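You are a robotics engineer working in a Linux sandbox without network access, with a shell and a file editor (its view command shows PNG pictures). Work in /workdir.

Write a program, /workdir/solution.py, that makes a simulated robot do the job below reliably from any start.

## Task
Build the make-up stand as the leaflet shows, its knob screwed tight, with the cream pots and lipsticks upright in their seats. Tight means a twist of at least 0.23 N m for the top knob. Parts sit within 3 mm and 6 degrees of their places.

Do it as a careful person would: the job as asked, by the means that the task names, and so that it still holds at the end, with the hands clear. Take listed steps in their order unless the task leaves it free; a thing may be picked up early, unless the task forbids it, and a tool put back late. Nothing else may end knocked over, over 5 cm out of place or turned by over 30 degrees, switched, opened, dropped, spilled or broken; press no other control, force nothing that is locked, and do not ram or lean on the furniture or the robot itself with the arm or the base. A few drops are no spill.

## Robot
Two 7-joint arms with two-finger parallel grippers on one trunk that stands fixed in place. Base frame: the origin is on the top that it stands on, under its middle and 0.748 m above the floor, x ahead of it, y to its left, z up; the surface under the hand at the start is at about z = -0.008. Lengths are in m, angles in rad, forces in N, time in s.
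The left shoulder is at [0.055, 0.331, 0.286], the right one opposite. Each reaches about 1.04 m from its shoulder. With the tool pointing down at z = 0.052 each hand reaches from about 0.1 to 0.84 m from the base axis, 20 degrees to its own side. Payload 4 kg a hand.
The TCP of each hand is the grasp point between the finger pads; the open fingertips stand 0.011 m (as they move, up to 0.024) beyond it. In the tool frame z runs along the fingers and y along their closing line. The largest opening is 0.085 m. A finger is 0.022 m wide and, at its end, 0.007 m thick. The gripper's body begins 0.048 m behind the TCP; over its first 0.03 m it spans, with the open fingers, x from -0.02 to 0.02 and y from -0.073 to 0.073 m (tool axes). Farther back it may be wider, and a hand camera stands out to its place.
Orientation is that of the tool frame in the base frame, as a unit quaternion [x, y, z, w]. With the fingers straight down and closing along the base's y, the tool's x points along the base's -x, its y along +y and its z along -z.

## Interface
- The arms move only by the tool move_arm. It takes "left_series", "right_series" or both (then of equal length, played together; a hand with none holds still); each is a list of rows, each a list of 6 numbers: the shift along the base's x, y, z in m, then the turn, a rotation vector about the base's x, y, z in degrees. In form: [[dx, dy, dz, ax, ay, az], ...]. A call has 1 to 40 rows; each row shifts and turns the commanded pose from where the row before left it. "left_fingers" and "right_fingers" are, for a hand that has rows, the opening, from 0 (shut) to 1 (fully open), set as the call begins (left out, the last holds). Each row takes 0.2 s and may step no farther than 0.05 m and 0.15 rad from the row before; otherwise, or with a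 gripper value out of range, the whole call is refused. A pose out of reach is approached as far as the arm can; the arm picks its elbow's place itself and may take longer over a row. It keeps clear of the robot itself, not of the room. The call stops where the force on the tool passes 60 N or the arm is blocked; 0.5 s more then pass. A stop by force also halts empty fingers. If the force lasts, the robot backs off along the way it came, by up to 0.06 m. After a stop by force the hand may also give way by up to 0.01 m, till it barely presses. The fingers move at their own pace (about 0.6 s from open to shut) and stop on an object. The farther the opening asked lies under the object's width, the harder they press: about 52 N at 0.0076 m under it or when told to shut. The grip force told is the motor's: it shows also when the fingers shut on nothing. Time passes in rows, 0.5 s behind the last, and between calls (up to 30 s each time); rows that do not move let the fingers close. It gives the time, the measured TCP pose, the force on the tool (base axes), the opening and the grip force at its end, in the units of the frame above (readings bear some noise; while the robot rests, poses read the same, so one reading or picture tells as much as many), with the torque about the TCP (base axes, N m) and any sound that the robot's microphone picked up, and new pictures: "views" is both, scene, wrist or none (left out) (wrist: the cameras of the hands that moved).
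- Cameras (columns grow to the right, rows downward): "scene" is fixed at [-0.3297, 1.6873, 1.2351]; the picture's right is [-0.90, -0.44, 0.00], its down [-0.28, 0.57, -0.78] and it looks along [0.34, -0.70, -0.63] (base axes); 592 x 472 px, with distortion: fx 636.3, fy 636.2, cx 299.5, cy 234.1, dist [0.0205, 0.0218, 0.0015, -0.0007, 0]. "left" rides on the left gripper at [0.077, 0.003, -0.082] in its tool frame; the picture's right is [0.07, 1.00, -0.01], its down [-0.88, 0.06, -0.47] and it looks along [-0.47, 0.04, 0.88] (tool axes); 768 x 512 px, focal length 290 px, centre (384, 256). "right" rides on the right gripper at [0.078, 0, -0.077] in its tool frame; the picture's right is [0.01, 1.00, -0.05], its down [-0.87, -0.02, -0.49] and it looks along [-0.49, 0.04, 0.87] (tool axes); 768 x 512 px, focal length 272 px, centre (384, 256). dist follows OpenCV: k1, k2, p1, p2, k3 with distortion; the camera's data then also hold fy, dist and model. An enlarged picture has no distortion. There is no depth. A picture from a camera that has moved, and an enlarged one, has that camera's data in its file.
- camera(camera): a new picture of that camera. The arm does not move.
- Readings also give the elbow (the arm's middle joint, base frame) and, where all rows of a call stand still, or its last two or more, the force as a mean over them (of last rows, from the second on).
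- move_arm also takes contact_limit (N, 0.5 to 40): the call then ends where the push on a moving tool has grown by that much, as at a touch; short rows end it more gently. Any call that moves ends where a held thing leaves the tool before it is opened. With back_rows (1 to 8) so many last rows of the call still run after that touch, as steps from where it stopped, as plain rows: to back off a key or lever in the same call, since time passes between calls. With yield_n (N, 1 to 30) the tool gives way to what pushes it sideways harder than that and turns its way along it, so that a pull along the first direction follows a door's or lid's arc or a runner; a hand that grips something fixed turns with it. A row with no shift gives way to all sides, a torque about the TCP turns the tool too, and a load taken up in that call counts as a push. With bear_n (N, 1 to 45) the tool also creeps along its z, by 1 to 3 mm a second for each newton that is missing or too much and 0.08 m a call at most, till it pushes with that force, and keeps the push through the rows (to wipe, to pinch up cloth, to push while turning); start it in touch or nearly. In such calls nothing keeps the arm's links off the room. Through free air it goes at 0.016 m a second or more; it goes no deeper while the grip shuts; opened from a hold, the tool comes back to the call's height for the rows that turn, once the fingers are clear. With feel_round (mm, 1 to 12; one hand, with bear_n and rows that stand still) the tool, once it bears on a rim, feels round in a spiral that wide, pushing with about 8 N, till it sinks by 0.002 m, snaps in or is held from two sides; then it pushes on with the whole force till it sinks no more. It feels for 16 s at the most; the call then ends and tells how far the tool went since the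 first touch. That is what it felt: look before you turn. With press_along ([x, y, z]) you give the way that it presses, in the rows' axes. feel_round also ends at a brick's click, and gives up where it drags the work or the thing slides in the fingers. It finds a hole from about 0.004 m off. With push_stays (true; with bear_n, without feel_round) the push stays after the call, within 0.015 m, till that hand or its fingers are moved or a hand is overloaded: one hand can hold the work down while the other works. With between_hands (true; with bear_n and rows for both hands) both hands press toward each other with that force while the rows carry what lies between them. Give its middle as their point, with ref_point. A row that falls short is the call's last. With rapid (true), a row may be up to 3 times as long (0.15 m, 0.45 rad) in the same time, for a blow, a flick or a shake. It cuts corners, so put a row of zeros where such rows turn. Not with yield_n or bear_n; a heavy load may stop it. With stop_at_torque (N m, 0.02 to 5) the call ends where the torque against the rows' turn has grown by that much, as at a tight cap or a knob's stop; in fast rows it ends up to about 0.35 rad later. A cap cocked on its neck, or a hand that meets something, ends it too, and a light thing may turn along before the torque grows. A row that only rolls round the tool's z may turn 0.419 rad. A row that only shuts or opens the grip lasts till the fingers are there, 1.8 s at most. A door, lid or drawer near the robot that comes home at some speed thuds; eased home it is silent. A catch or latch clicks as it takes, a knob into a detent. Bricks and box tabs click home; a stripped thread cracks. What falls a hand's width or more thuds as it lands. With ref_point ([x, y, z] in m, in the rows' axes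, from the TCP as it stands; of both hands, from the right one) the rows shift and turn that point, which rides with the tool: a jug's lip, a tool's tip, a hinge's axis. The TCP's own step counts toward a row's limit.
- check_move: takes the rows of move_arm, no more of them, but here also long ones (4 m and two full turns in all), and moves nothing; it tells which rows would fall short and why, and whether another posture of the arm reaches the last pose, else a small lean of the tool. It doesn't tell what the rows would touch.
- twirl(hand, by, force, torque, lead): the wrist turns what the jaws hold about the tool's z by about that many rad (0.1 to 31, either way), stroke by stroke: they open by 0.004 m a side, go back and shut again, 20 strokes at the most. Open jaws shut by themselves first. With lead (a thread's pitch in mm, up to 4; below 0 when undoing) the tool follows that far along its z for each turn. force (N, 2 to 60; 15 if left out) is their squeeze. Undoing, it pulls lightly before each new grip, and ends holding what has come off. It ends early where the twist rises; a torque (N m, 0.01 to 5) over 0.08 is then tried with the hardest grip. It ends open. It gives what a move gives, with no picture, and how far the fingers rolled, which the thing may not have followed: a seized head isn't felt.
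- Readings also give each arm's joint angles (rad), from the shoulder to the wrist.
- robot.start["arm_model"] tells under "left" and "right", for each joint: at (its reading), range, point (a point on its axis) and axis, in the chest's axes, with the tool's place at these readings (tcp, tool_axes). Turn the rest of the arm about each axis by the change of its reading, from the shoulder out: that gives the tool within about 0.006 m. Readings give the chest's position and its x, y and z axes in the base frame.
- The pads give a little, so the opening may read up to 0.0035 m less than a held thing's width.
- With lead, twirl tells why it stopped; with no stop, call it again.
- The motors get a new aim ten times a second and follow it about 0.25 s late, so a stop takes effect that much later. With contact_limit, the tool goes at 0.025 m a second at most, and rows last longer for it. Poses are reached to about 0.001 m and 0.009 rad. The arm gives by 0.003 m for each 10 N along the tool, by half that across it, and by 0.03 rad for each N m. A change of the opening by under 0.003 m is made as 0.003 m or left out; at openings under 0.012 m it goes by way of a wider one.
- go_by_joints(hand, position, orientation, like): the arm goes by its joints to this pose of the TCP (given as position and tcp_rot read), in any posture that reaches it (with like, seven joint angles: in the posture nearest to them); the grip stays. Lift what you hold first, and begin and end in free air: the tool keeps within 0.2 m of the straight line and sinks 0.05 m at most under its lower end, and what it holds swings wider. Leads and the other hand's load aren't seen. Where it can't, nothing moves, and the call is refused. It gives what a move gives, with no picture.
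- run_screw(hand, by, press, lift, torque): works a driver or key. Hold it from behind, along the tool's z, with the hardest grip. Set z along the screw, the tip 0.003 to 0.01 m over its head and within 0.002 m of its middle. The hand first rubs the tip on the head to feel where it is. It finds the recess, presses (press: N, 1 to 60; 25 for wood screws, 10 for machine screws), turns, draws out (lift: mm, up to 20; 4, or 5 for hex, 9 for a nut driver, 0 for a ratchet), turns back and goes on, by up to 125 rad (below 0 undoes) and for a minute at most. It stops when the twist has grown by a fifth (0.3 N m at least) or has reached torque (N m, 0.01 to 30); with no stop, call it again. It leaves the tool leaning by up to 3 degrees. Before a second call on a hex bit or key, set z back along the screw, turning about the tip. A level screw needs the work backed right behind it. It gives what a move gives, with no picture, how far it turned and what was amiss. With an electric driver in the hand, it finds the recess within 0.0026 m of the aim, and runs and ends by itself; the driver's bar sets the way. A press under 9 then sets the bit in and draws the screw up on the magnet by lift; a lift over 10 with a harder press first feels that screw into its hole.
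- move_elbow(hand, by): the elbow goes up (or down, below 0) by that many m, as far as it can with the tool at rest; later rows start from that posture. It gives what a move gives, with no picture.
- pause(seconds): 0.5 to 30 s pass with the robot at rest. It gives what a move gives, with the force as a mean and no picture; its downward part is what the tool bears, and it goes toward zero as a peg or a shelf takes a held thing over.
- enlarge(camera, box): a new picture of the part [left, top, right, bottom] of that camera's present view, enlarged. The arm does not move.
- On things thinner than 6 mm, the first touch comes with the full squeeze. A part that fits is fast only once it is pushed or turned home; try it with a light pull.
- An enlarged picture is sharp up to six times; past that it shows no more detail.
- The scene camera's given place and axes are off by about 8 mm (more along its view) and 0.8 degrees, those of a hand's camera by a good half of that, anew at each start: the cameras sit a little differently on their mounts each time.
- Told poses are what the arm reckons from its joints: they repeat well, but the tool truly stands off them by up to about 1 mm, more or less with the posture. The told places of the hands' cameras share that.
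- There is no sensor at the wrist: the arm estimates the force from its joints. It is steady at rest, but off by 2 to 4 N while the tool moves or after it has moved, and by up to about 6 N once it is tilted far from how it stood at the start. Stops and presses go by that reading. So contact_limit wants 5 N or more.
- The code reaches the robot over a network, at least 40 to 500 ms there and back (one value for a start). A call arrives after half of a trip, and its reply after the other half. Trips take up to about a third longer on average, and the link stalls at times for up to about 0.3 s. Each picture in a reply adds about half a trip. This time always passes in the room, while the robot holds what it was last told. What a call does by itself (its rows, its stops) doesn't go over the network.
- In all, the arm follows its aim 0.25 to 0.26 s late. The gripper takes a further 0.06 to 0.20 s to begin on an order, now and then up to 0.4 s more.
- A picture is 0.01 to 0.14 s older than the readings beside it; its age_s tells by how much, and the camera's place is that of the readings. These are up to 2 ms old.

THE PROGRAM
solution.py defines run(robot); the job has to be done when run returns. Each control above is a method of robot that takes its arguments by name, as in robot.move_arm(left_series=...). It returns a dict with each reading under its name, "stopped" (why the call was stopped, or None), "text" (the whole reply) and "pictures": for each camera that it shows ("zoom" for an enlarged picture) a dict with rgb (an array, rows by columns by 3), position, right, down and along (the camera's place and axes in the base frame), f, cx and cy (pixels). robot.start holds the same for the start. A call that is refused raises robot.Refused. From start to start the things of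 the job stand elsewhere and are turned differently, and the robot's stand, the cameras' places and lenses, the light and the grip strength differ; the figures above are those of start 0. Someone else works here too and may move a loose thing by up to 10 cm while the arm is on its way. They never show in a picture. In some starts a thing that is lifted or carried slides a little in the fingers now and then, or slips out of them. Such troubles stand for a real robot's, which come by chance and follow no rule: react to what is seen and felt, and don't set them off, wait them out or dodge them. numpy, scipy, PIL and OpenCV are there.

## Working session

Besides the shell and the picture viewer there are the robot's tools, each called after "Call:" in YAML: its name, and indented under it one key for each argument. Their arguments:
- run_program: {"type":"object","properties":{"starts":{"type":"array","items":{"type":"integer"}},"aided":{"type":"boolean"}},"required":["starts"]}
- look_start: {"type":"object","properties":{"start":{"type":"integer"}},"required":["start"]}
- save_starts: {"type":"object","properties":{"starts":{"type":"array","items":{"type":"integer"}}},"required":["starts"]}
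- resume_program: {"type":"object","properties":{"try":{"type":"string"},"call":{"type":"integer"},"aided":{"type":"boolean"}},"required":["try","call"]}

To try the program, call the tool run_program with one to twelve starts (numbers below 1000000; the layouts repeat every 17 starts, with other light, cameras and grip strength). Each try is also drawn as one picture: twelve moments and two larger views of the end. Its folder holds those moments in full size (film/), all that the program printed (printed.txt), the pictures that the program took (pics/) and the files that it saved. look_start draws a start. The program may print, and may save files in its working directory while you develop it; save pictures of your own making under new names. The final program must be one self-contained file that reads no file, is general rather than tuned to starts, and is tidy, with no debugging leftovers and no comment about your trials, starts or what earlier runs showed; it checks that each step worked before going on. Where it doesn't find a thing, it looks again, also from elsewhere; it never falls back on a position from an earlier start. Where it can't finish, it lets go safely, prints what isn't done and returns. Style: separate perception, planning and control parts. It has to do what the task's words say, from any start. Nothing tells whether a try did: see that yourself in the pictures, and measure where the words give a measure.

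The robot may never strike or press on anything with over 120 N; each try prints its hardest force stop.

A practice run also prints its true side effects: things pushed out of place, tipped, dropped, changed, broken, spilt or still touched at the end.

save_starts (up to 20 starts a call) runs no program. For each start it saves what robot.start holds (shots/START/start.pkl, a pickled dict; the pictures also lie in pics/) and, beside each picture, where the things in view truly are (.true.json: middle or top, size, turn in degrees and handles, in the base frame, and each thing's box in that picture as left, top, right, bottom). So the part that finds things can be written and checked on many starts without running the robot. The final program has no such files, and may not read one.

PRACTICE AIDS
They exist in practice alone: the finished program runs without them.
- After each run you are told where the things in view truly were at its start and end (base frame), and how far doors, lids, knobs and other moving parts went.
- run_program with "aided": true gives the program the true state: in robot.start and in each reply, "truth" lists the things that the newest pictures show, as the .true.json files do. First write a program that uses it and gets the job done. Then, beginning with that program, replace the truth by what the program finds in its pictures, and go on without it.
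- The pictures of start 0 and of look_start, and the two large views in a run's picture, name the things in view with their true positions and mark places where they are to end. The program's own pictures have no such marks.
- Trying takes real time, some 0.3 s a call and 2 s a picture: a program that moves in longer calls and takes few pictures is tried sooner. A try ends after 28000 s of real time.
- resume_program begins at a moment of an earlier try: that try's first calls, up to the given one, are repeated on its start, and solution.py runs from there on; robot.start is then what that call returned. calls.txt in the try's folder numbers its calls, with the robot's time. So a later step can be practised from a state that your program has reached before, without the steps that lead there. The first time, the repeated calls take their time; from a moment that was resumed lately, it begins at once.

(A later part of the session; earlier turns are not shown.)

```bash
cd /workdir && cat src/h_plan.py
```

```text
# =====================================================================================
# Planning: grasps, transfers, views and the building site
# =====================================================================================

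HOVER = 0.07  # how far above a grip the hand stops to look
FULL_WIDTH, LOOKING_WIDTH = 0.085, 0.014  # the largest opening, and one at which the fingers hide little
PASSING_WAY = 0.1  # how far from a part that it is to take over a hand waits
STRADDLING_WIDTH, STRADDLING_WAY = 0.016, 0.035  # the opening at which, and the way by which, they go over a divider


class Hold:
    """A way to grip a part: tool poses in its frame, one for each lean, that take the fingers down to a point.

    The point is given for the part at the pose rest. From there the fingers go on by plunge, perhaps to the table.
    farthest is how far from its shoulder an arm can still lift the part.
    """

    def __init__(self, lowest, yaw, width, leans, beyond=8 * MM, cost=0.0, rest=np.eye(4), plunge=0.0, farthest=2.0):
        leans = np.array(leans) * DEG
        self.width, self.opening, self.plunge, self.farthest = width, max(width + 0.008, LOOKING_WIDTH), plunge, farthest
        self.costs = cost + leans ** 2
        pads = [pose(lowest + UP * (beyond * math.cos(lean) + 0.011 * abs(math.sin(lean))), tool_axes(yaw, lean)) for lean in leans]
        self.grasps = inverse(rest) @ pads @ pose(UP * (beyond - finger_reach(width)))

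    def withdrawn(self, tool, thing, by):
        """A tool that grips a thing, drawn up in the plane of its pads till the fingertips are that far from it."""
        way = unit(UP - tool[:3, 1] * tool[2, 1])
        tips = apply(tool, [(side, 0, finger_reach(self.width)) for side in (-0.011, 0.011)])
        return shifted(tool, way * ((thing.corners @ way).max() - (tips @ way).min() + by))


def holds(thing, u):
    """The ways to grip a part."""
    kind, shape = thing.kind, thing.shape

    def up_to(lean):
        return range(-lean, lean + 1, 10)

    def by_top(depth, lean, axes=UPRIGHT, aside=0, yaw=0, **more):
        _, width, height = np.ptp(shape.corners @ axes.T, axis=0)
        return Hold((aside * u, 0, max(height - depth * u, 4 * MM)), yaw, width, up_to(lean), rest=shape.resting(axes), **more)

    if kind == "foot":
        return [Hold(UP * (POST_TOP - 25) * u, 0, 2 * shape.solids[1].half[1], up_to(40), farthest=0.47)]
    if "tier" in kind:
        rim, lowest, small = shape.radius - TIER_WALL * u / 2, TIER_FLOOR * u + 2.5 * MM, kind == "small tier"
        ways = [Hold(heading(turn * DEG) * rim + UP * lowest, (turn + side) * DEG, TIER_WALL * u, up_to(10 if small else 20), beyond=4 * MM)
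                for turn in (17, 73) for side in (-90, 90)]
        return ways + [Hold(UP * (HUB_TOP - 8.3) * u, 0, 2 * HUB_HALF * u, up_to(10), beyond=3 * MM, cost=3)] * small
    if "divider" in kind:
        usual = by_top(18 if kind == "long divider" else 16, 40, beyond=6 * MM)
        others = [by_top(16, 50, axes, cost=0.5) for axes in (ON_SIDE, ON_HEAD)]
        end = shape.half[0] / u - 14
        others += [by_top(0, 40, *way, yaw, cost=3, plunge=3.7 * MM) for yaw in (0, math.pi)
                   for way in ((ON_FACE, 0), (ON_FACE, end), (ON_FACE, -end), (ON_FACE @ ON_SIDE, 4))]
    else:
        usual = by_top({"pot": 24, "knob": 17, "lipstick": 26, "sleeve": 18}[kind], 50, beyond=7 * MM)
        others = [by_top(30, 50, axes, cost=0.5) for axes in (ON_SIDE, ON_HEAD)] + [by_top(shape.half[0] / u + 4, 50, ON_SIDE, cost=1.5)]
    return [usual] + [hold for hold in others if thing.tipped and hold.opening < FULL_WIDTH]


def viewing_poses(mount, point, leans, ranges, yaws=range(0, 360, 30)):
    """Tool poses that show a point in the part of the picture that the fingers leave free. Lean 0 looks straight down."""
    aside = 10 * DEG
    sight = np.array([-math.sin(aside), 0, math.cos(aside)])
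    return np.array([pose(point, tool_axes(yaw * DEG, lean * DEG - aside)) @ pose(-mount[:3, 3] - distance * sight)
                     for yaw in yaws for lean in leans for distance in ranges])


def resting_poses(shape, axes, spot):
    """The poses in which a part may be put down on a spot with these axes, turned in any way."""
    span = 360 // (shape.symmetry or 8) if axes is UPRIGHT else 360
    return [upright(*spot, yaw * DEG) @ shape.resting(axes) for yaw in range(0, span, 45)]


Option = namedtuple("Option", "cost arm tool joints")
Transfer = namedtuple("Transfer", "cost arm thing hold grasp joints")
NO_TRANSFER = Transfer(np.inf, *[None] * 5)


def posture_option(arm, joints):
    return Option(0, arm, arm.kinematics.forward(joints[None])[0][0], joints)


def by_cost(choices):
    """Those of the choices that are possible, the cheapest first."""
    return sorted((choice for choice in choices if choice.cost < np.inf), key=lambda choice: choice.cost)


def hands_apart(*transfers):
    """The gap between the open hands of two transfers when both are at the thing."""
    one, other = (hand_balls(transfer.hold.opening) for transfer in transfers)
    return (norm(apply(transfers[0].grasp, one[:, None, :3]) - apply(transfers[1].grasp, other[:, :3])) - one[:, 3:] - other[:, 3]).min()


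def effort(joints, others):
    return 0.3 * np.abs(joints - others).max(-1)


class Planner:
    """Chooses arms, grasps and postures. One arm works at a time while the other rests out of its way.

    variety is how much chance adds to the costs, so that what has failed is not done again in just the same way.
    It also lets the fingers go into tighter places.
    """

    FOOT_MOVE = 2.8  # as how many moves it counts to carry the heavy foot

    def __init__(self, arms):
        self.arms, self.variety, self.chance = arms, 0.0, np.random.default_rng(0)
        self.trunk = MAST + [(arm.kinematics.shoulder * [1, 1, 0], arm.kinematics.shoulder, 0.062) for arm in arms]

    def space(self, scene, but=None):
        return Space(scene.room, [thing for thing in scene.things() if thing is not but], self.trunk)

    def other(self, arm):
        return self.arms[arm is self.arms[0]]

    def reach(self, arm, space, balls, other_joints=None):
        other = self.other(arm)
        rods = arm_rods(other.kinematics, other.rest if other_joints is None else other_joints)
        return Reach(arm.kinematics, space.with_rods(rods), balls)

    def start_cost(self, arm, joints):
        """What it takes to get an arm to these postures, and the other one out of its way."""
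        other = self.other(arm)
        return effort(joints, arm.joints) + effort(other.joints, other.rest) + self.variety * self.chance.random(joints.shape[:-1])

    def options(self, arm, space, tools, balls, rise=0.0, least=MM):
        """An option for each tool pose, of endless cost if the arm cannot take it."""
        joints, costs = self.reach(arm, space, balls).postures(tools, rise, least)
        return [Option(cost, arm, *rest) for cost, *rest in zip(costs + self.start_cost(arm, joints), tools, joints)]

    def rests(self, arm, space):
        """Options for an arm to wait high up, drawn in and turned outward."""
        shoulder = arm.kinematics.shoulder
        sides = [(side * DEG, yaw * DEG) for side in range(-90, 91, 30) for yaw in (-90, 0, 90)]
        tools = np.array([pose(shoulder + heading(side) * 0.28 + UP * 0.17, tool_axes(side + yaw)) for side, yaw in sides])
        joints, costs = self.reach(arm, space, hand_balls(0.06), self.other(arm).joints).postures(tools, least=0.025)
        costs += [abs(side - math.copysign(1, shoulder[1])) + 0.1 * abs(yaw) + min(self.variety, 1) * self.chance.random() for side, yaw in sides]
        return by_cost(Option(cost, arm, *rest) for cost, *rest in zip(costs, tools, joints))

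    def looks(self, space, point, leans, ranges, arms):
        """Options to look at a point with an empty hand."""
        return by_cost(option for arm in arms for option in self.options(
            arm, space, viewing_poses(arm.mount, point, leans, ranges), hand_balls(LOOKING_WIDTH), least=0.025))

    def side_looks(self, scene, holder):
        """Options for the other hand to look at a load along the line in which the fingers close on it."""
        arm, held = self.other(holder), holder.held
        space = self.space(scene).with_rods(arm_rods(holder.kinematics, holder.joints))
        screens, options = scene.near(held) + [holder.hand], []
        for option in self.looks(space, held.middle, (35, 50, 65), (0.25, 0.35, 0.45), [arm]):
            view = arm.outlook(option.tool)
            worth = abs(unit(held.middle - view.eye) @ holder.pose[:3, 1]) * in_sight(held.corners, view, screens).mean()
            options.append(option._replace(cost=option.cost + 6 * crowding(worth, 0.15, 0.9)))
        return by_cost(options)

    def overviews(self, scene, interest, visited, radius, inset):
        """The options to look down on each new spot that is within radius of one of interest, and by inset within the table."""
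        spots = np.mgrid[-0.2:0.9:0.05, -1:1.05:0.05].reshape(2, -1).T
        apart, away = (np.min([np.full(len(spots), np.inf)] + [norm(spots - point[:2]) for point in points], axis=0)
                       for points in (visited, interest))
        costs = away + sum(0.3 * norm(spots - point) for point in visited[-1:])
        space, inside = self.space(scene), np.array([cv2.pointPolygonTest(scene.room.border, tuple(spot), True) for spot in spots])
        for index in sorted(np.flatnonzero((apart > 0.13) & (away < radius) & (inside > inset)), key=costs.__getitem__):
            arms = [arm for arm in self.arms if norm(spots[index] - arm.kinematics.shoulder[:2]) < 0.75]
            yield self.looks(space, np.r_[spots[index], scene.room.level], [0], [0.53, 0.44], [arm for arm in arms if not arm.load] or arms)

    def grips(self, arm, space, hold, frame, symmetry, rise):
        """Postures and costs for gripping a part at a pose, indexed by the hold's lean and by the part's like turns."""
        tools = frame @ like_turns(symmetry) @ hold.grasps[:, None]
        least = MM * (1 - min(2 * self.variety, 2.5))
        joints, costs = self.reach(arm, space, hand_balls(hold.opening)).postures(tools.reshape(-1, 4, 4), rise, least)
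        slope = 2 * crowding(1 - np.abs(tools[..., 2, 1]), 0.1, 0.85)
        leverage = crowding(hold.farthest - norm((frame[:3, 3] - arm.kinematics.shoulder)[:2]), 0, 0.15)
        return joints.reshape(*tools.shape[:2], 7), costs.reshape(tools.shape[:2]) + slope + leverage

    def transfers(self, scene, things, goals, rise):
        """For each of the things, the best transfer to each of the goals."""
        table, placings = [[NO_TRANSFER] * len(goals) for _ in things], {}
        for row, thing in zip(table, things):
            space, symmetry = self.space(scene, but=thing), thing.shape.symmetry
            for arm, hold in itertools.product(self.arms, holds(thing, scene.unit)):
                picks, pick_costs = self.grips(arm, space, hold, thing.pose, symmetry, HOVER)
                pick_costs = pick_costs + hold.costs[:, None] + self.start_cost(arm, picks)
                for column, goal in enumerate(goals if pick_costs.min() < np.inf else []):
                    if hold.plunge and abs(goal[2, 1]) < 0.9:  # let go from its edges, it would topple
                        continue
                    key = arm, hold.grasps.tobytes(), column
                    if key not in placings:
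                        placings[key] = self.grips(arm, space, hold, goal, symmetry, rise)
                    puts, put_costs = placings[key]
                    costs = pick_costs[:, :, None] + put_costs[:, None] + effort(picks[:, :, None], puts[:, None])
                    lean, turn, _ = np.unravel_index(costs.argmin(), costs.shape)
                    if costs.min() < row[column].cost:
                        grasp = like_turns(symmetry)[turn] @ hold.grasps[lean]
                        row[column] = Transfer(costs.min(), arm, thing, hold, grasp, picks[lean, turn])
        return table

    def pickings(self, scene, thing):
        """Transfers that only pick a thing up: the best for each arm and hold with which that can be done."""
        space, symmetry = self.space(scene, but=thing), thing.shape.symmetry
        for arm, hold in itertools.product(self.arms, holds(thing, scene.unit)):
            picks, costs = self.grips(arm, space, hold, thing.pose, symmetry, HOVER)
            costs = costs + hold.costs[:, None] + self.start_cost(arm, picks)
            lean, turn = np.unravel_index(costs.argmin(), costs.shape)
            if costs.min() < np.inf:
                yield Transfer(costs.min(), arm, thing, hold, like_turns(symmetry)[turn] @ hold.grasps[lean], picks[lean, turn])

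    def grippable(self, scene, thing):
        return any(self.pickings(scene, thing))

    def can_grip(self, scene, transfer):
        """Whether the grip of a transfer is possible with its thing where that is now."""
        tool, balls = transfer.thing.pose @ transfer.grasp, hand_balls(transfer.hold.opening)
        return bool(by_cost(self.options(transfer.arm, self.space(scene, but=transfer.thing), tool[None], balls, least=-3 * MM)))

    def pairings(self, scene, places):
        """Loose parts matched to places of one step, as (transfer, place), the cheapest first."""
        things = scene.stock(places[0].kind)
        goals = [scene.goal(place) for place in places]
        table = self.transfers(scene, things, goals, max(places[0].entry + 0.03, HOVER))
        costs = np.reshape([[min(transfer.cost, 99) for transfer in row] for row in table], (len(things), len(places)))
        pairs = [(table[row][column], places[column]) for row, column in zip(*linear_sum_assignment(costs))]
        return sorted((pair for pair in pairs if pair[0].cost < np.inf), key=lambda pair: pair[0].cost)

    def free_spots(self, scene, radius, near):
        """Spots among the kit with bare table to a radius round them, the nearest to a point first."""
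        level, space = scene.room.level, self.space(scene)
        spots = np.mgrid[0.16:0.66:0.03, -0.75:0.76:0.03, level:level + 1].reshape(3, -1).T
        ring = [0.6 * radius * heading(turn * 45 * DEG) for turn in range(8)]
        spots = spots[space.top_within(spots[:, None] + ring, 0.35 * radius + 0.03).max(1) < level + 0.004]
        away = norm(spots - scene.stand[:3, 3]) - radius
        spots = spots[(away > scene.shapes["large tier"].radius + 0.05) & (away < 0.4)]
        awkward = np.min([np.abs(norm((spots - arm.kinematics.shoulder)[:, :2]) - 0.45) for arm in self.arms], axis=0)
        cramped, chosen = space.top_within(spots, 0.08) > level + 0.1, []
        for spot in spots[np.argsort(norm((spots - near)[:, :2]) + 2 * np.maximum(awkward - 0.08, 0) + 0.3 * cramped)]:
            chosen += [spot] if all(norm(spot - other) > 0.08 for other in chosen) else []
        return chosen[:12]

    def staging(self, scene, things, places=()):
        """A transfer of one of the things to a free spot, and that goal; or None.

        From there it can be taken to one of the places. Failing that, a tipped thing is set as upright as it can be.
        """
        for thing in things:
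            without, makeshifts = scene.without([thing]), []
            spots = self.free_spots(without, thing.shape.radius, thing.middle)
            for axes in [UPRIGHT] + [ON_SIDE, ON_FACE] * thing.tipped:
                for spot in spots:
                    elsewhere = bool(norm((spot - thing.middle)[:2]) > 0.08)
                    if not (elsewhere or (places and thing.tipped)):
                        continue
                    goals, ends = resting_poses(thing.shape, axes, spot), [scene.goal(place) for place in places]
                    ends += [] if axes is UPRIGHT else resting_poses(thing.shape, UPRIGHT, spot)
                    moves = [move for move in zip(self.transfers(scene, [thing], goals, HOVER)[0], goals) if move[0].cost < np.inf]
                    onward = self.transfers(without, [thing.at(goal) for _, goal in moves], ends, HOVER)
                    costs = [move[0].cost + min((transfer.cost for transfer in row), default=0) for move, row in zip(moves, onward)]
                    if min(costs, default=np.inf) < np.inf:
                        return moves[np.argmin(costs)]
                    makeshifts += moves * (thing.tipped and elsewhere)
                if makeshifts:
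                    return min(makeshifts, key=lambda move: move[0].cost)
        return None

    def relay(self, scene, kind, places=()):
        """How to pass a part that can only be gripped by its edges to the other hand, for one of the places or else to stand it up.

        That is the transfer that picks it up, the option at which it is offered, and the transfer that takes it over; or None.
        """
        return next(filter(None, (self._relay_of(scene, thing, places) for thing in scene.stock(kind) if thing.tipped)), None)

    def _relay_of(self, scene, thing, places):
        space, seconds, choices = self.space(scene, but=thing), [], []
        firsts = list(itertools.takewhile(lambda transfer: transfer.hold.plunge, by_cost(self.pickings(scene, thing))))
        spots = self.free_spots(scene.without([thing]), thing.shape.radius, thing.middle) if firsts else []
        goals = [scene.goal(place) for place in places] or [goal for spot in spots for goal in resting_poses(thing.shape, UPRIGHT, spot)]
        for arm, hold in itertools.product(self.arms, holds(thing, scene.unit)[:2] if spots else []):
            placing = np.min([self.grips(arm, space, hold, goal, 2, HOVER)[1] for goal in goals], axis=(0, 2))
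            seconds += [Transfer(cost, arm, thing, hold, turn @ grasp, None)
                        for turn in like_turns(2) for cost, grasp in zip(placing + hold.costs, hold.grasps)]
        for first in firsts:
            for second in by_cost(second._replace(cost=first.cost + second.cost + 2 * crowding(hands_apart(first, second), 0.004, 0.02))
                                  for second in seconds if second.arm is not first.arm)[:1]:
                choices += itertools.islice(filter(None, (self._meeting(space, first, second, spot) for spot in spots)), 3)
        return min(choices, key=lambda choice: choice[2].cost, default=None)

    def _meeting(self, space, first, second, spot):
        """The best relay of two transfers above a spot, or None. The second one gets the posture in which its hand waits."""
        up, across = -unit(first.grasp[:3, 2] + second.grasp[:3, 2]), unit(first.grasp[:3, 2] - second.grasp[:3, 2])
        frames = np.array([pose(spot + UP * height, rot_z(yaw * DEG) @ rot_y(tilt * DEG) @ [across, np.cross(up, across), up])
                           for height in (0.08, 0.16) for yaw in range(0, 360, 30) for tilt in (-30, 0, 30)])
        offers, takings = (self.options(each.arm, space, frames @ each.grasp, hand_balls(each.hold.opening), least=0.03)
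                           for each in (first, second))
        ways = [2 * effort(offer.joints, first.joints) + 8 * norm(offer.tool[:3, 3] - first.thing.middle) for offer in offers]
        costs = np.array([offer.cost + taking.cost for offer, taking in zip(offers, takings)]) + ways
        for index in np.argsort(costs)[:np.isfinite(costs).sum()]:
            offer, (_, taker, tool, joints) = offers[index], takings[index]
            reach = Reach(taker.kinematics, space.with_rods(arm_rods(offer.arm.kinematics, offer.joints)[:2]), hand_balls(second.hold.opening))
            waiting = reach.straight(joints, -PASSING_WAY * tool[:3, 2], 0.025)
            if waiting is not None and reach.clearance(joints[None])[0] > 0.025:
                return first, offer, second._replace(cost=second.cost + costs[index], joints=waiting)
        return None

    def shove(self, scene, thing):
        """Options for shut fingers to come down behind or on a thing, and a shift that slides it into the open; or None."""
        space, core, balls = self.space(scene, but=thing), apply(thing.pose, thing.shape.core), hand_balls(0.0)

        def room(shifts):
            return min((other.distance(core + np.reshape(shifts, (-1, 1, 3))).min() for other in scene.near(thing)), default=1)

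        choices = []
        for turn in np.radians(range(0, 360, 15)):
            shifts = np.linspace(0, 0.06, 7)[:, None] * heading(turn)
            if room(shifts) < min(room(shifts[0]), 0) - MM:
                continue
            behind, aside, below = ((thing.corners - thing.middle) @ rot_z(turn)).min(0)
            gain = self.grippable(scene.without([thing]), thing.at(shifted(thing.pose, shifts[5]))) + 20 * min(room(shifts[5]), 0.05)
            for ahead, side in itertools.product((behind - 0.016, -0.2 * behind, -0.6 * behind), (0, 0.6, -0.6)):
                lowest = thing.middle + rot_z(turn) @ [ahead, side * aside, below + 1.5 * MM]
                tools = np.vstack([Hold(lowest, turn + yaw * DEG, 0.0, (-30, 0, 30), beyond=0).grasps for yaw in range(0, 360, 90)])
                tools = tools[np.all([space.hand_clearance(shifted(tools, shift), balls) > 0 for shift in shifts], axis=0)]
                if len(tools) and (ahead < 0 or norm((core - lowest)[:, :2]).min() < 8 * MM):
                    options = by_cost(option._replace(cost=option.cost + norm(option.tool[:2, 2])) for arm in self.arms
                                      for option in self.options(arm, space, tools, balls, HOVER, 0))
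                    choices += [(option.cost + abs(side) - 2 * gain, options, shifts[-1]) for option in options[:1]]
        return min(choices, key=lambda choice: choice[0])[1:] if choices else None

    def turning(self, scene, places):
        """An option to grip the bare post, and an angle that turns places on the large tier to where they can be filled; or None."""
        if not places or places[0].carrier.kind != "large tier":
            return None
        hold = holds(scene.built()[0], scene.unit)[0]
        space, balls = self.space(scene.supposing(filled=scene.filled[1:])), hand_balls(hold.opening)
        tools = scene.stand @ like_turns(4) @ hold.grasps[hold.costs.argmin()]
        options, choices = by_cost(option for arm in self.arms for option in self.options(arm, space, tools, balls, HOVER)), []
        for angles in np.radians([(90, 90), (-90, -90), (180, -180)]):
            after = scene.supposing(stand=scene.stand @ upright(0, 0, 0, angles[0]))
            fills = [transfer for transfer, _ in self.pairings(after, places)] or (self.relay(after, places[0].kind, places) or [])[2:]
            for option, angle in itertools.product(options if fills else [], set(angles)):
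                way = option.arm.kinematics.rolled(option.joints, np.linspace(0, angle, 13))
                if option.arm.kinematics.margins(way)[:, 6].min() > 0.2 and self.reach(option.arm, space, balls).clearance(way).min() > 5 * MM:
                    strain = abs(angle) + 4 * norm((option.tool[:3, 3] - option.arm.kinematics.shoulder)[:2])
                    choices.append((option.cost + strain + sum(transfer.cost - 10 for transfer in fills), option, angle))
        return min(choices, key=lambda choice: choice[0])[1:] if choices else None

    def screwing(self, scene):
        """Options for one hand to straddle a long divider and for the other to turn the knob, or None."""
        knob = scene.part_at(scene.knob_place)
        hold = holds(knob, scene.unit)[0]
        space, choices = self.space(scene.supposing(filled=[place for place in scene.filled if not place.proud])), []
        for turner in self.arms:
            tools = knob.pose @ like_turns(0) @ hold.grasps[hold.costs.argmin()]
            turning = by_cost(self.options(turner, space, tools, hand_balls(hold.opening), HOVER))
            if not turning or space.hand_clearance(tools, hand_balls(hold.opening)).min() < MM:
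                continue
            start = min(turning, key=lambda option: abs(option.joints[6]) + option.cost)
            axis = start.tool[:3, 3] + np.outer([0.05, 0.11, 0.17, 0.3], UP)
            swept = space.with_rods([(axis[0], axis[1], 0.08), (axis[2], axis[3], 0.125)])
            tools = np.array([scene.part_at(place).pose @ pose(np.array([30, 0, 33]) * scene.unit, tool_axes(side, lean * math.cos(side)))
                              @ pose(-0.017 * UP) for place in scene.filled if place.kind == "long divider"
                              for side in (0, math.pi) for lean in np.radians([40, 50, 60, 70])])
            holder = self.other(turner)
            joints, costs = self.reach(holder, swept, hand_balls(STRADDLING_WIDTH), start.joints).postures(
                tools @ pose(-STRADDLING_WAY * UP), 0.04)
            reached = holder.kinematics.follow(joints, tools)[1]
            choices += [(option.cost + start.cost, option, start) for option in by_cost(
                Option(cost, holder, *rest) for cost, *rest in zip(np.where(reached, costs, np.inf), tools, joints))]
        return min(choices, key=lambda choice: choice[0])[1:] if choices else None

    @staticmethod
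    def in_the_way(scene, stand):
        """The loose things that have to go before the stand can be built at a pose."""
        def gap_to(thing):
            return norm((thing.corners - stand[:3, 3])[:, :2]).min()

        radii = {"large tier": scene.shapes["foot"].radius, "foot": -1}
        return [thing for thing in scene.loose + scene.racks if
                gap_to(thing) < radii.get(thing.kind, scene.shapes["large tier"].radius) + 0.012]

    def extra_moves(self, scene, stand, most):
        """How many moves beyond the leaflet's it takes to build the stand at a pose, if fewer than most."""
        cleared = self.in_the_way(scene, stand)
        extra = len(cleared)
        scene = scene.without(cleared + scene.stock("foot")).supposing(stand=stand, filled=scene.steps[0])
        for places in scene.steps[1:]:
            kind, served = places[0].kind, [place for _, place in self.pairings(scene, places)]
            others = [place for place in places if place not in served]
            turning = self.turning(scene.supposing(filled=scene.filled + served), others)
            extra += (len(scene.stock(kind)) - len(served)) * (0.7 if turning else 3 if "divider" in kind else 1.2)
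            scene = scene.without(scene.stock(kind)).supposing(filled=scene.filled + places)
            if extra >= most or not (turning or all(self.grippable(scene, scene.part_at(place)) for place in others)) or \
                    (places[0].proud and not self.screwing(scene)):
                note("site fails at", kind, extra, len(served))  #dev
                return np.inf
        return extra

    def shut_in(self, scene):
        """The loose parts that can be gripped now, but no longer when the stand has grown up to their step."""
        def at_its_step(thing):
            last = max(index for index, place in enumerate(scene.places) if place.kind == thing.kind)
            return scene.supposing(filled=scene.places[:last + 1], loose=[], stand=shifted(
                scene.stand, 5 * MM * unit((thing.middle - scene.stand[:3, 3]) * [1, 1, 0])))

        return [thing for thing in scene.loose if thing.shape.radius < 0.025 and not self.grippable(at_its_step(thing), thing)
                and self.grippable(scene, thing)]

    def hindrances(self, scene, things):
        """The loose parts next to those of the things that cannot be gripped for such parts, the nearest first."""
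        hemmed_in = [thing for thing in things if not self.grippable(scene, thing) and self.grippable(scene.supposing(loose=[]), thing)]
        return [other for thing in hemmed_in for other in sorted(scene.near(thing), key=lambda other: other.distance(thing.corners).min())
                if other in scene.loose]

    def site(self, scene, foot):
        """The pose at which to build the stand: where the foot is, unless another saves work."""
        def clutter(stand):
            return sum(1 if thing.shape.radius < 0.025 else 99 for thing in self.in_the_way(scene, stand))

        best = foot.pose
        least = self.extra_moves(scene, best, 20) if clutter(best) < 20 else np.inf
        if least <= self.FOOT_MOVE:
            return best
        level = scene.room.level
        spots = np.mgrid[0.24:0.55:0.02, -0.5:0.51:0.02, level:level + 1].reshape(3, -1).T
        spots = spots[self.space(scene.supposing(loose=[], racks=[])).top_within(spots, 0.09) < level + 0.004]
        strain = np.max([np.abs(norm((spots - arm.kinematics.shoulder)[:, :2]) - 0.46) for arm in self.arms], axis=0)
        ranks = np.array([clutter(pose(spot)) for spot in spots]) + 10 * strain + norm(spots - foot.pose[:3, 3])
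        tried = []
        for spot in spots[[index for index in np.argsort(ranks) if ranks[index] < 20]]:
            most, apart, yaws = (10, 0.05, (0, 45)) if least < np.inf else (40, 0.03, (0, 45, 22, 67))
            if len(tried) >= most or any(norm(spot - other) < apart for other in tried) or clutter(pose(spot)) + self.FOOT_MOVE >= least:
                continue
            tried.append(spot)
            bare = scene.without(self.in_the_way(scene, pose(spot)))
            for stand in (upright(*spot, yaw * DEG) for yaw in yaws):
                if clutter(stand) + self.FOOT_MOVE < least and self.transfers(bare, [foot], [stand], HOVER)[0][0].cost < np.inf:
                    extra = self.FOOT_MOVE + self.extra_moves(scene, stand, min(least - self.FOOT_MOVE, 20))
                    note("site", spot, yaw_of(stand), extra)  #dev
                    best, least = (stand, extra) if extra < least else (best, least)
        return best
```

View /workdir/runs/058_start252/film.png

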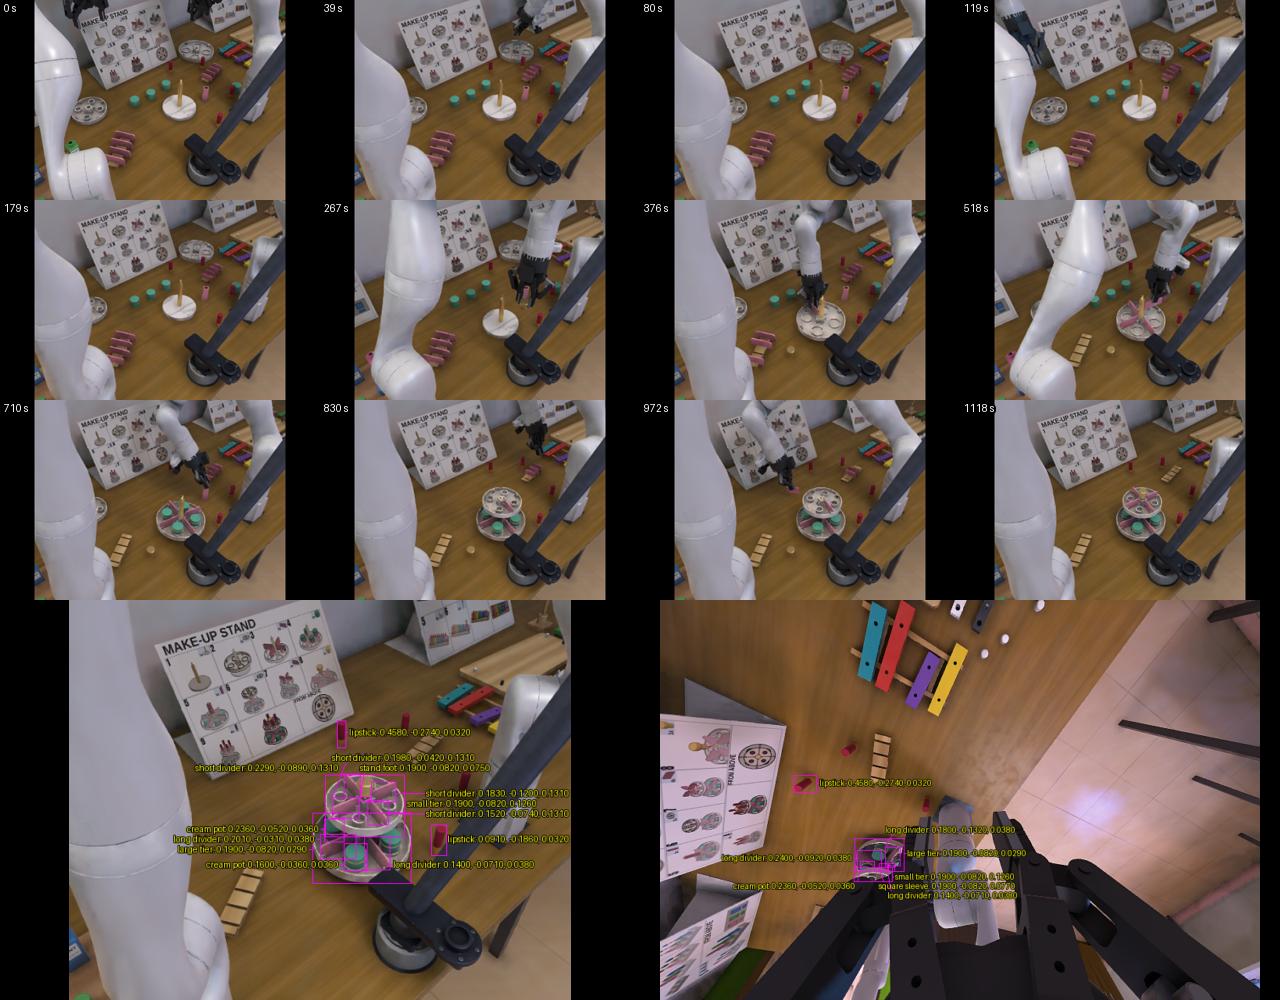

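```bash
cd /workdir && cat src/j_scout.py; cat src/e_scene.py
```

```text
# =====================================================================================
# Control: getting about and looking
# =====================================================================================

class Scout:
    """Moves the arms through free room, and keeps the scene up to date with what their cameras show."""

    def __init__(self, robot):
        self.arms = [Arm(robot, "left"), Arm(robot, "right")]
        self.planner = Planner(self.arms)
        self.scene = None
        self.overviews = []  # (arm, view), for the present or next search
        self.alarms = []  # where parts have seemed to be gone
        self.middle = np.mean([arm.pose[:3, 3] for arm in self.arms], axis=0)
        self.free = [point + 0.16 * heading(turn) for arm in self.arms for turn in np.arange(12) * 30 * DEG
                     for point in (arm.kinematics.shoulder, arm.pose[:3, 3])]

    @property
    def loads(self):
        return [arm.load for arm in self.arms if arm.load]

    def go(self, options, opening=None, make_way=True, wary=False):
        """Takes the first of the options to which a route is free, and returns it. An empty hand takes the opening there.

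        If it is wary, it looks at what is below before it goes down from the route. What only the fingertips hold is kept low.
        """
        for option in options[:12]:
            arm, other = option.arm, self.planner.other(option.arm)
            if make_way:
                self._make_way_for(arm)
            balls = arm.balls() if opening is None else np.vstack([arm.balls(), hand_balls(opening)])
            reach = self.planner.reach(arm, self.planner.space(self.scene), balls, other.joints)
            route = reach.route(arm.joints, option.joints, arm.rest, low=arm.load and arm.hold.plunge)
            if route:
                arm.travel(route)
                if gap(arm.pose, option.tool)[0] > 0.01:
                    if wary:
                        self.check_below(arm)
                    arm.move(option.tool)
                if opening is not None and not arm.load and abs(arm.width - opening) > 3 * MM:
                    arm.open_to(opening)
                return option
            note("no route", arm.name, arm.joints, option.joints)  #dev
        raise NoRoute("no arm can get to where it is needed")

    def check_below(self, arm):
        """Makes sure that the loose parts below and round a hand are where they were. So is the foot as long as it is bare."""
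        view, scene = arm.wide_view(), self.scene
        fixtures = Space(scene.room, [], self.planner.trunk)
        for thing in scene.loose + scene.built() * (len(scene.filled) == 1):
            if norm((thing.middle - arm.pose[:3, 3])[:2]) > 0.25 or any(norm(thing.middle - alarm) < 0.01 for alarm in self.alarms):
                continue
            sight = np.linspace(view.eye, thing.middle, 20)
            others = [other for other in scene.things() if norm(other.middle - thing.middle) > MM and
                      norm(sight - other.middle).min() < other.shape.bound + thing.shape.bound]
            if fixtures.clearance(sight[:16], 0.015) > 0 and is_gone(thing, view, others):
                self.alarms.append(thing.middle)
                shot("gone", view, thing)  #dev
                scene.stand_sure &= thing in scene.loose
                scene.lose([thing])
                raise Trouble(f"a {thing.kind} is no longer where it was")

    def rest(self, arm):
        if np.abs(arm.joints - arm.rest).max() > 0.1:
            self.go([posture_option(arm, arm.rest)], make_way=False)
            arm.rest = arm.joints

    def _make_way_for(self, arm):
        """Takes the other arm to its rest. If this one hems it in, this one goes first."""
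        try:
            self.rest(self.planner.other(arm))
        except NoRoute:
            self.rest(arm)
            self.rest(self.planner.other(arm))

    def shift(self, arm, shifts):
        """Moves the tool by the first of the shifts that is free, and tells whether there was one."""
        reach = self.planner.reach(arm, self.planner.space(self.scene), arm.balls(), self.planner.other(arm).joints)
        for shift in shifts:
            if reach.straight(arm.joints, shift, 0.01) is not None:
                arm.move(shifted(arm.pose, shift))
                return True
        return False

    def explore(self):
        """Maps the table and calibrates both cameras."""
        self.overviews = []
        if not self.scene:
            for arm in self.arms:
                arm.rise_to(0.44, LOOKING_WIDTH)
            self.overviews = [(arm, view) for arm in self.arms for view in arm.overview()]
            self._rebuild_scene(1.0, -0.005)
        discs, done = {}, 0
        while True:
            for _, view in self.overviews[done:]:
                discs.update({disc.kind: (disc, scale, view.eye) for disc, scale in discs_in(view, self.scene.room.level)
                              if view.enlarged or disc.kind not in discs})
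            done = len(self.overviews)
            note("discs", [(kind, disc.pose[:3, 3], scale) for kind, (disc, scale, _) in discs.items()])  #dev
            if len(discs) == len(DISC_RADII) or not self._look_down([self.middle], 0.7):
                break
        if not any("tier" in kind for kind in discs):
            raise Trouble("the tiers are nowhere to be seen")
        calibration = Calibration(np.median([scale for _, scale, _ in discs.values()]))
        for arm in sorted(self.arms, key=lambda arm: -effort(arm.joints, arm.rest)):
            self.scene.lose([disc for disc in self.scene.loose if disc.kind in discs])
            for disc, scale, eye in discs.values():
                self.scene.take_in(disc.at(shifted(disc.pose, (disc.middle - eye) * (calibration.scale / scale - 1))))
            self._calibrate(arm, [disc for disc in self.scene.loose if disc.kind in discs and "tier" in disc.kind], calibration)
        self._rebuild_scene(calibration.scale, calibration.level)

    def _rebuild_scene(self, scale, level):
        """Begins the scene anew from the overviews, with the cameras as they are known now."""
        room = Room(level, self.free)
        for arm in self.arms:
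            views = [view for owner, view in self.overviews if owner is arm]
            arm.palette = Palette(list(zip(views[::2], views[1::2])), level) if views else arm.palette
            for view in views:
                view.camera, view.masks = view.told @ arm.correction, arm.palette.masks(view)
                room.carve(view)
        for start, _, radius in self.planner.trunk:
            room.explain(Solid(radius, 0, 0, pose(start)).corners)
        self.scene = Scene(room, scale)
        self._choose_rests()

    def _choose_rests(self):
        space = self.planner.space(self.scene)
        for arm in self.arms:
            arm.rest = next((option.joints for option in self.planner.rests(arm, space)), arm.rest)

    def _look_down(self, interest, radius, inset=0.13):
        """Takes an overview from a new spot near those of interest, and tells whether there was one."""
        for options in self.planner.overviews(self.scene, interest, [view.eye[:2] for _, view in self.overviews], radius, inset):
            try:
                arm = self.go(options[:3], LOOKING_WIDTH).arm
            except NoRoute:
                continue
            for view in arm.overview():
                self.scene.room.carve(view)
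                self.overviews.append((arm, view))
            return True
        return False

    def look_round(self, things):
        """Makes sure how much room there is next to the things. Where it seems too little for a grip, it looks from all sides."""
        scene = self.scene
        with contextlib.suppress(Trouble):
            while self._look_down(list(scene.room.vantage_points(things)), 0.06):
                pass
            self.overviews = []
            for _ in range(7):
                things = [thing for thing in things if not self.planner.grippable(scene, thing)]
                ring = [thing.middle + 0.24 * heading(turn * 60 * DEG) for thing in things for turn in range(6)]
                if not self._look_down(ring, 0.2, inset=0.04):
                    break
        self.overviews = []
        self._choose_rests()

    def _calibrate(self, arm, tiers, calibration):
        """Looks at a tier from several sides to learn how the camera sits on the hand."""
        space = self.planner.space(self.scene)
        tier, options = max(((tier, self.planner.looks(space, tier.middle, (-30, 0, 35), (0.19, 0.32), [arm])) for tier in tiers),
                            key=lambda choice: len(choice[1]))
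        options = [options[index] for index in
                   calibration.most_telling([option.tool @ arm.mount for option in options], tier.middle, 7)]
        calibration.begin(arm.name, tier)

        def took_in(view, screws):
            view.camera = view.told @ arm.correction
            expected = Thing(tier.kind, kit_shapes(calibration.scale)[tier.kind], calibration.targets[arm.name])
            starts = [each.at(raised(each.pose, up * MM)) for each in turned(expected, (-2, 0, 2)) for up in range(-14, 15, 7)]
            fit = Fit(expected, [view], [0.01] * 3 + [0.03] * 3, start=slide(starts, view, (), 0.018).pose)
            shot("cal", view, expected, fit)  #dev
            if fit.quality > 0.7:
                calibration.add(arm.name, view, fit.pose, screws)
                for each in self.arms:
                    each.correction = calibration.corrections.get(each.name, each.correction)
            return fit.quality > 0.7

        doubtful = []
        for option in sorted(options, key=lambda option: option.joints[6] * -np.sign(arm.joints[6])):
            with contextlib.suppress(NoRoute):
                self.go([option], LOOKING_WIDTH)
                sight = arm.look(tier.at(calibration.targets[arm.name]).corners, 0.02), arm.kinematics.screws(arm.joints)
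                doubtful += [] if took_in(*sight) else [sight]
        for sight in doubtful:
            took_in(*sight)
        good = len(calibration.sightings[arm.name])
        note("calibrated", arm.name, good, calibration.misses, calibration.scale, calibration.level, difference(arm.correction, pose()) * 1e3)  #dev
        if good < 5 or calibration.misses[arm.name] > 2.5:
            raise Trouble(f"the views of the {arm.name} camera do not agree")

    def search(self):
        """Finds the parts that are missing from the scene, beginning where they were last seen."""
        scene = self.scene
        if scene.filled and not scene.stand_sure:
            with contextlib.suppress(Trouble):  # what is missing may cover it
                self.find_stand()
        survey = Survey(scene.shapes, scene.room, scene.missing(self.loads), scene.things())
        last_seen = [thing for thing in scene.last_seen if thing.kind in survey.wanted][-3:]
        near = [thing.middle for thing in last_seen] or [self.middle]
        survey.single += last_seen + [scene.part_at(place).at(scene.goal(place)) for place in scene.open_places()
                                      if scene.filled and place.kind in survey.wanted]
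        for looks in range(40):
            for _, view in self.overviews[len(survey.views):]:
                survey.add(view)
            (aside, hints), lacking = survey.open_questions(), survey.lacking(0.7 if looks < (10 if last_seen else 30) else 0.52)
            hints = [hint for hint in hints if norm(np.array(near) - hint).min() < 0.6]
            note("search", len(survey.views), dict(lacking), len(aside), len(hints))  #dev
            if not (self._look_down(aside, 0.1) or self._look_down(hints, 0.1) or (lacking and self._look_down(near, 0.65))):
                break
        for thing in survey.parts(0.52):
            scene.take_in(scene.settled(thing))
            note("found", thing.kind, thing.middle, "yaw %.0f tilt %.1f" % (yaw_of(thing.pose) / DEG, tilt_of(thing.pose) / DEG), [round(q, 2) for q, t in survey.sightings if t is thing])  #dev
        self.overviews = []
        if not last_seen:
            self.look_round(scene.loose)
        keep("scene", self) if not last_seen else None  #dev

    def find_stand(self):
        """Finds from above where the stand is and how it is turned."""
        scene = self.scene
        anchors, before = scene.anchors(scene.knob_place), scene.stand
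        for distance in (0.3, 0.16, 0.16):
            top = apply(scene.stand, UP * scene.post.entry)
            options = self.planner.looks(self.planner.space(scene), top, [0], [distance], self.arms)
            arm = self.go(sorted(options, key=lambda option: bool(option.arm.load)), LOOKING_WIDTH).arm
            disc, others = scene.part_at(anchors[0]), scene.built(but=anchors[0]) + scene.loose
            view = arm.wide_view()
            if is_gone(disc, view, others):
                shifts = np.mgrid[-0.1:0.1:6j, -0.1:0.1:6j, :1].reshape(3, -1).T
                moved = slide([disc.at(shifted(disc.pose, shift)) for shift in shifts], view, others, 0.02)
                scene.stand = moved.pose @ inverse(anchors[0].frame)
            elif distance < 0.2:
                break
        for anchor in anchors:
            view = arm.look(scene.telling_corners(anchor))
            if not scene.sight_stand(anchor, anchor, view, range(-45, 45, 3)):
                scene.stand = before if anchor is anchors[0] else scene.stand
                raise Trouble("the stand is not to be seen")
            if anchor.kind == "large tier":
                scene.sight_quarter_turn(view)


# =====================================================================================
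# Perception: what is known of the work place
# =====================================================================================

class Place:
    """Where a part belongs, in the foot's frame, and on which part.

    entry is how far above that it meets the stand first; proud is how far above that it rests until screwed down.
    """

    def __init__(self, kind, frame, carrier=None, entry=0.0, proud=0.0):
        self.kind, self.frame, self.carrier, self.entry, self.proud = kind, frame, carrier, entry, proud


def leaflet_steps(shapes, u):
    """The places that each step of the leaflet fills."""
    foot = Place("foot", pose())

    def on_post(kind, height, proud=0.0):
        return Place(kind, pose(UP * height * u), foot, (STUD_TOP - height) * u, proud * u)

    def on_tier(kind, tier, frames, entry):
        return [Place(kind, tier.frame @ frame, tier, (entry - TIER_FLOOR) * u) for frame in frames]

    large, small = on_post("large tier", FOOT_TOP), on_post("small tier", FOOT_TOP + HUB_TOP + SLEEVE_TOP)
    return [[foot], [large],
            on_tier("long divider", large, shapes["large tier"].slots, HUB_TOP),
            on_tier("pot", large, shapes["large tier"].seats, 11.5),
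            [on_post("sleeve", FOOT_TOP + HUB_TOP)], [small],
            on_tier("short divider", small, shapes["small tier"].slots, HUB_TOP),
            [on_post("knob", FOOT_TOP + 2 * HUB_TOP + SLEEVE_TOP, proud=7.0)],
            on_tier("lipstick", small, shapes["small tier"].seats, 19.5)]


class Scene:
    """The room, the loose parts, and the stand with the places on it that are filled."""

    def __init__(self, room, scale):
        self.room, self.unit, self.shapes = room, scale * MM, kit_shapes(scale)
        self.steps = leaflet_steps(self.shapes, self.unit)
        self.places = [place for step in self.steps for place in step]
        self.knob_place = next(place for place in self.places if place.proud)
        self.loose, self.racks, self.filled, self.last_seen = [], [], [], []
        self.post = Place("post", pose(), entry=STUD_TOP * self.unit)
        self.stand, self.post_yaw, self.stand_sure = pose(), 0.0, False

    def part_at(self, place):
        return Thing(place.kind, self.shapes[place.kind], self.stand @ place.frame)

    def goal(self, place):
        return raised(self.part_at(place).pose, place.proud)

    def sits_well(self, thing, place):
        """Whether a thing is at its place. It cannot be deeper than that, however it may seem."""
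        goal = thing.at(self.goal(place))
        off = np.maximum(thing.middle - goal.middle, [-1, -1, -1.5 * MM])
        return norm(off) < 3 * MM and abs(thing.middle[2] - goal.middle[2]) < 4 * MM and \
            any(gap(thing.pose, like)[1] < 6 * DEG for like in goal.pose @ like_turns(thing.shape.symmetry or 180))

    def open_places(self):
        """What is still to be filled of the first step that is not done."""
        return next(filter(None, ([place for place in step if place not in self.filled] for step in self.steps)), [])

    def built(self, but=None):
        return [self.part_at(place) for place in self.filled if place is not but]

    def things(self):
        return self.loose + self.racks + self.built()

    def near(self, thing):
        """The other things that may hide some of a thing."""
        return [other for other in self.things() if other is not thing and
                norm(other.middle - thing.middle) < other.shape.bound + thing.shape.bound + 0.1]

    def stock(self, kind):
        return [thing for thing in self.loose if thing.kind == kind]

    def missing(self, loads):
        """How many parts of each kind are neither built in, nor held, nor known to be somewhere."""
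        return Counter(place.kind for place in self.places if place not in self.filled) - \
            Counter(thing.kind for thing in self.loose + loads)

    def take_in(self, thing):
        """Adds a part. The rack under a divider is of the table's colour, so it is assumed rather than seen."""
        for place in self.open_places() if self.filled else []:
            if place.kind == thing.kind and self.sits_well(thing, place):
                return self.filled.append(place)
        self.loose.append(thing)
        self.room.explain(thing.corners)
        if "divider" in thing.kind and not thing.tipped and not self.filled:
            thing.pose = raised(thing.pose, max(self.room.level + 4 * MM - thing.pose[2, 3], 0))
            self.racks.append(Thing("rack", self.shapes["rack"], upright(*thing.middle[:2], self.room.level, yaw_of(thing.pose))))
            self.room.explain(self.racks[-1].corners)

    def lose(self, things):
        self.loose = [thing for thing in self.loose if thing not in things]
        self.last_seen += things

    def settled(self, thing):
        """The thing resting squarely on the table, if it seems to. A divider does so only on its face."""
        axes = thing.pose[:3, :3]
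        if norm(axes[2] - axes[2].round()) > 10 * DEG or ("divider" in thing.kind and abs(axes[2, 1]) < 0.5):
            return thing
        axes = rot(np.cross(axes @ axes[2].round(), UP)) @ axes
        resting = thing.at(pose((*thing.middle[:2], self.room.level)) @ thing.shape.resting(axes))
        return resting if thing.middle[2] < resting.middle[2] + 5 * MM else thing

    def anchors(self, place):
        """The built parts that tell where a place is: its tier, or else the topmost disc and the post."""
        if place.carrier.kind != "foot":
            return [place.carrier]
        return [[other for other in self.filled if other.kind in DISC_RADII][-1]] + [self.post] * (self.knob_place not in self.filled)

    def telling_corners(self, anchor):
        """The corners of as much of a built part as needs to be seen."""
        corners = self.part_at(anchor).corners
        return corners[corners[:, 2] > self.stand[2, 3] + 0.1] if anchor is self.post else corners

    def sight_stand(self, anchor, place, view, turns=None, least=0.55):
        """Moves the stand to where a view shows a built part, most exactly at a place. Tells whether it shows it.

        turns are angles by which it may have turned. The post shows its turn only from straight above.
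        """
        part, turnable = self.part_at(anchor), "tier" in anchor.kind or (anchor is self.post and turns)
        others = self.built(but=self.places[0] if anchor is self.post else anchor) + self.loose
        doubt, reach = [0.003, 0.003, 0.001, 0.004, 0.004], 6 * MM
        if anchor is self.post:
            part = part.at(part.pose @ upright(0, 0, 0, wrap(4 * (self.post_yaw - yaw_of(part.pose))) / 4))
            doubt, reach = [0.001, 0.001, 0.0001, 0.0005, 0.0005], 3 * MM
        start = slide(turned(part, (turns or (-3, 0, 3)) if turnable else [0]), view, others, reach)
        fit = Fit(start, [view], [*doubt, 0.05 if turnable else 0.0005], others, reach / 2, spacing=fine_spacing(part))
        shot("stand", view, part, fit, others)  #dev
        if fit.quality > least:
            frame, point = fit.pose @ inverse(anchor.frame), place.frame[:3, 3] + UP * place.entry
            self.stand = upright(*apply(frame, point), yaw_of(frame)) @ pose(-point)
            self.post_yaw = yaw_of(frame) if anchor is self.post else self.post_yaw
        self.stand_sure = fit.quality > least or (anchor is self.post and (not turns or fit.count < 40))
        return self.stand_sure

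    def sight_quarter_turn(self, view):
        """Turns the stand on by quarters if a view clearly shows what sits on the large tier to be there instead."""
        stands = self.stand @ like_turns(4)
        shown = [sum(presence(thing, view, []) for thing in self.supposing(stand=stand).built()[2:]) for stand in stands]
        note("QUARTER", np.round(shown, 2))  #dev
        self.stand = stands[np.argmax(shown)] if max(shown) > shown[0] + 0.6 else self.stand

    def supposing(self, **changes):
        other = copy.copy(self)
        vars(other).update(changes)
        return other

    def without(self, things):
        return self.supposing(loose=[thing for thing in self.loose if thing not in things])
```

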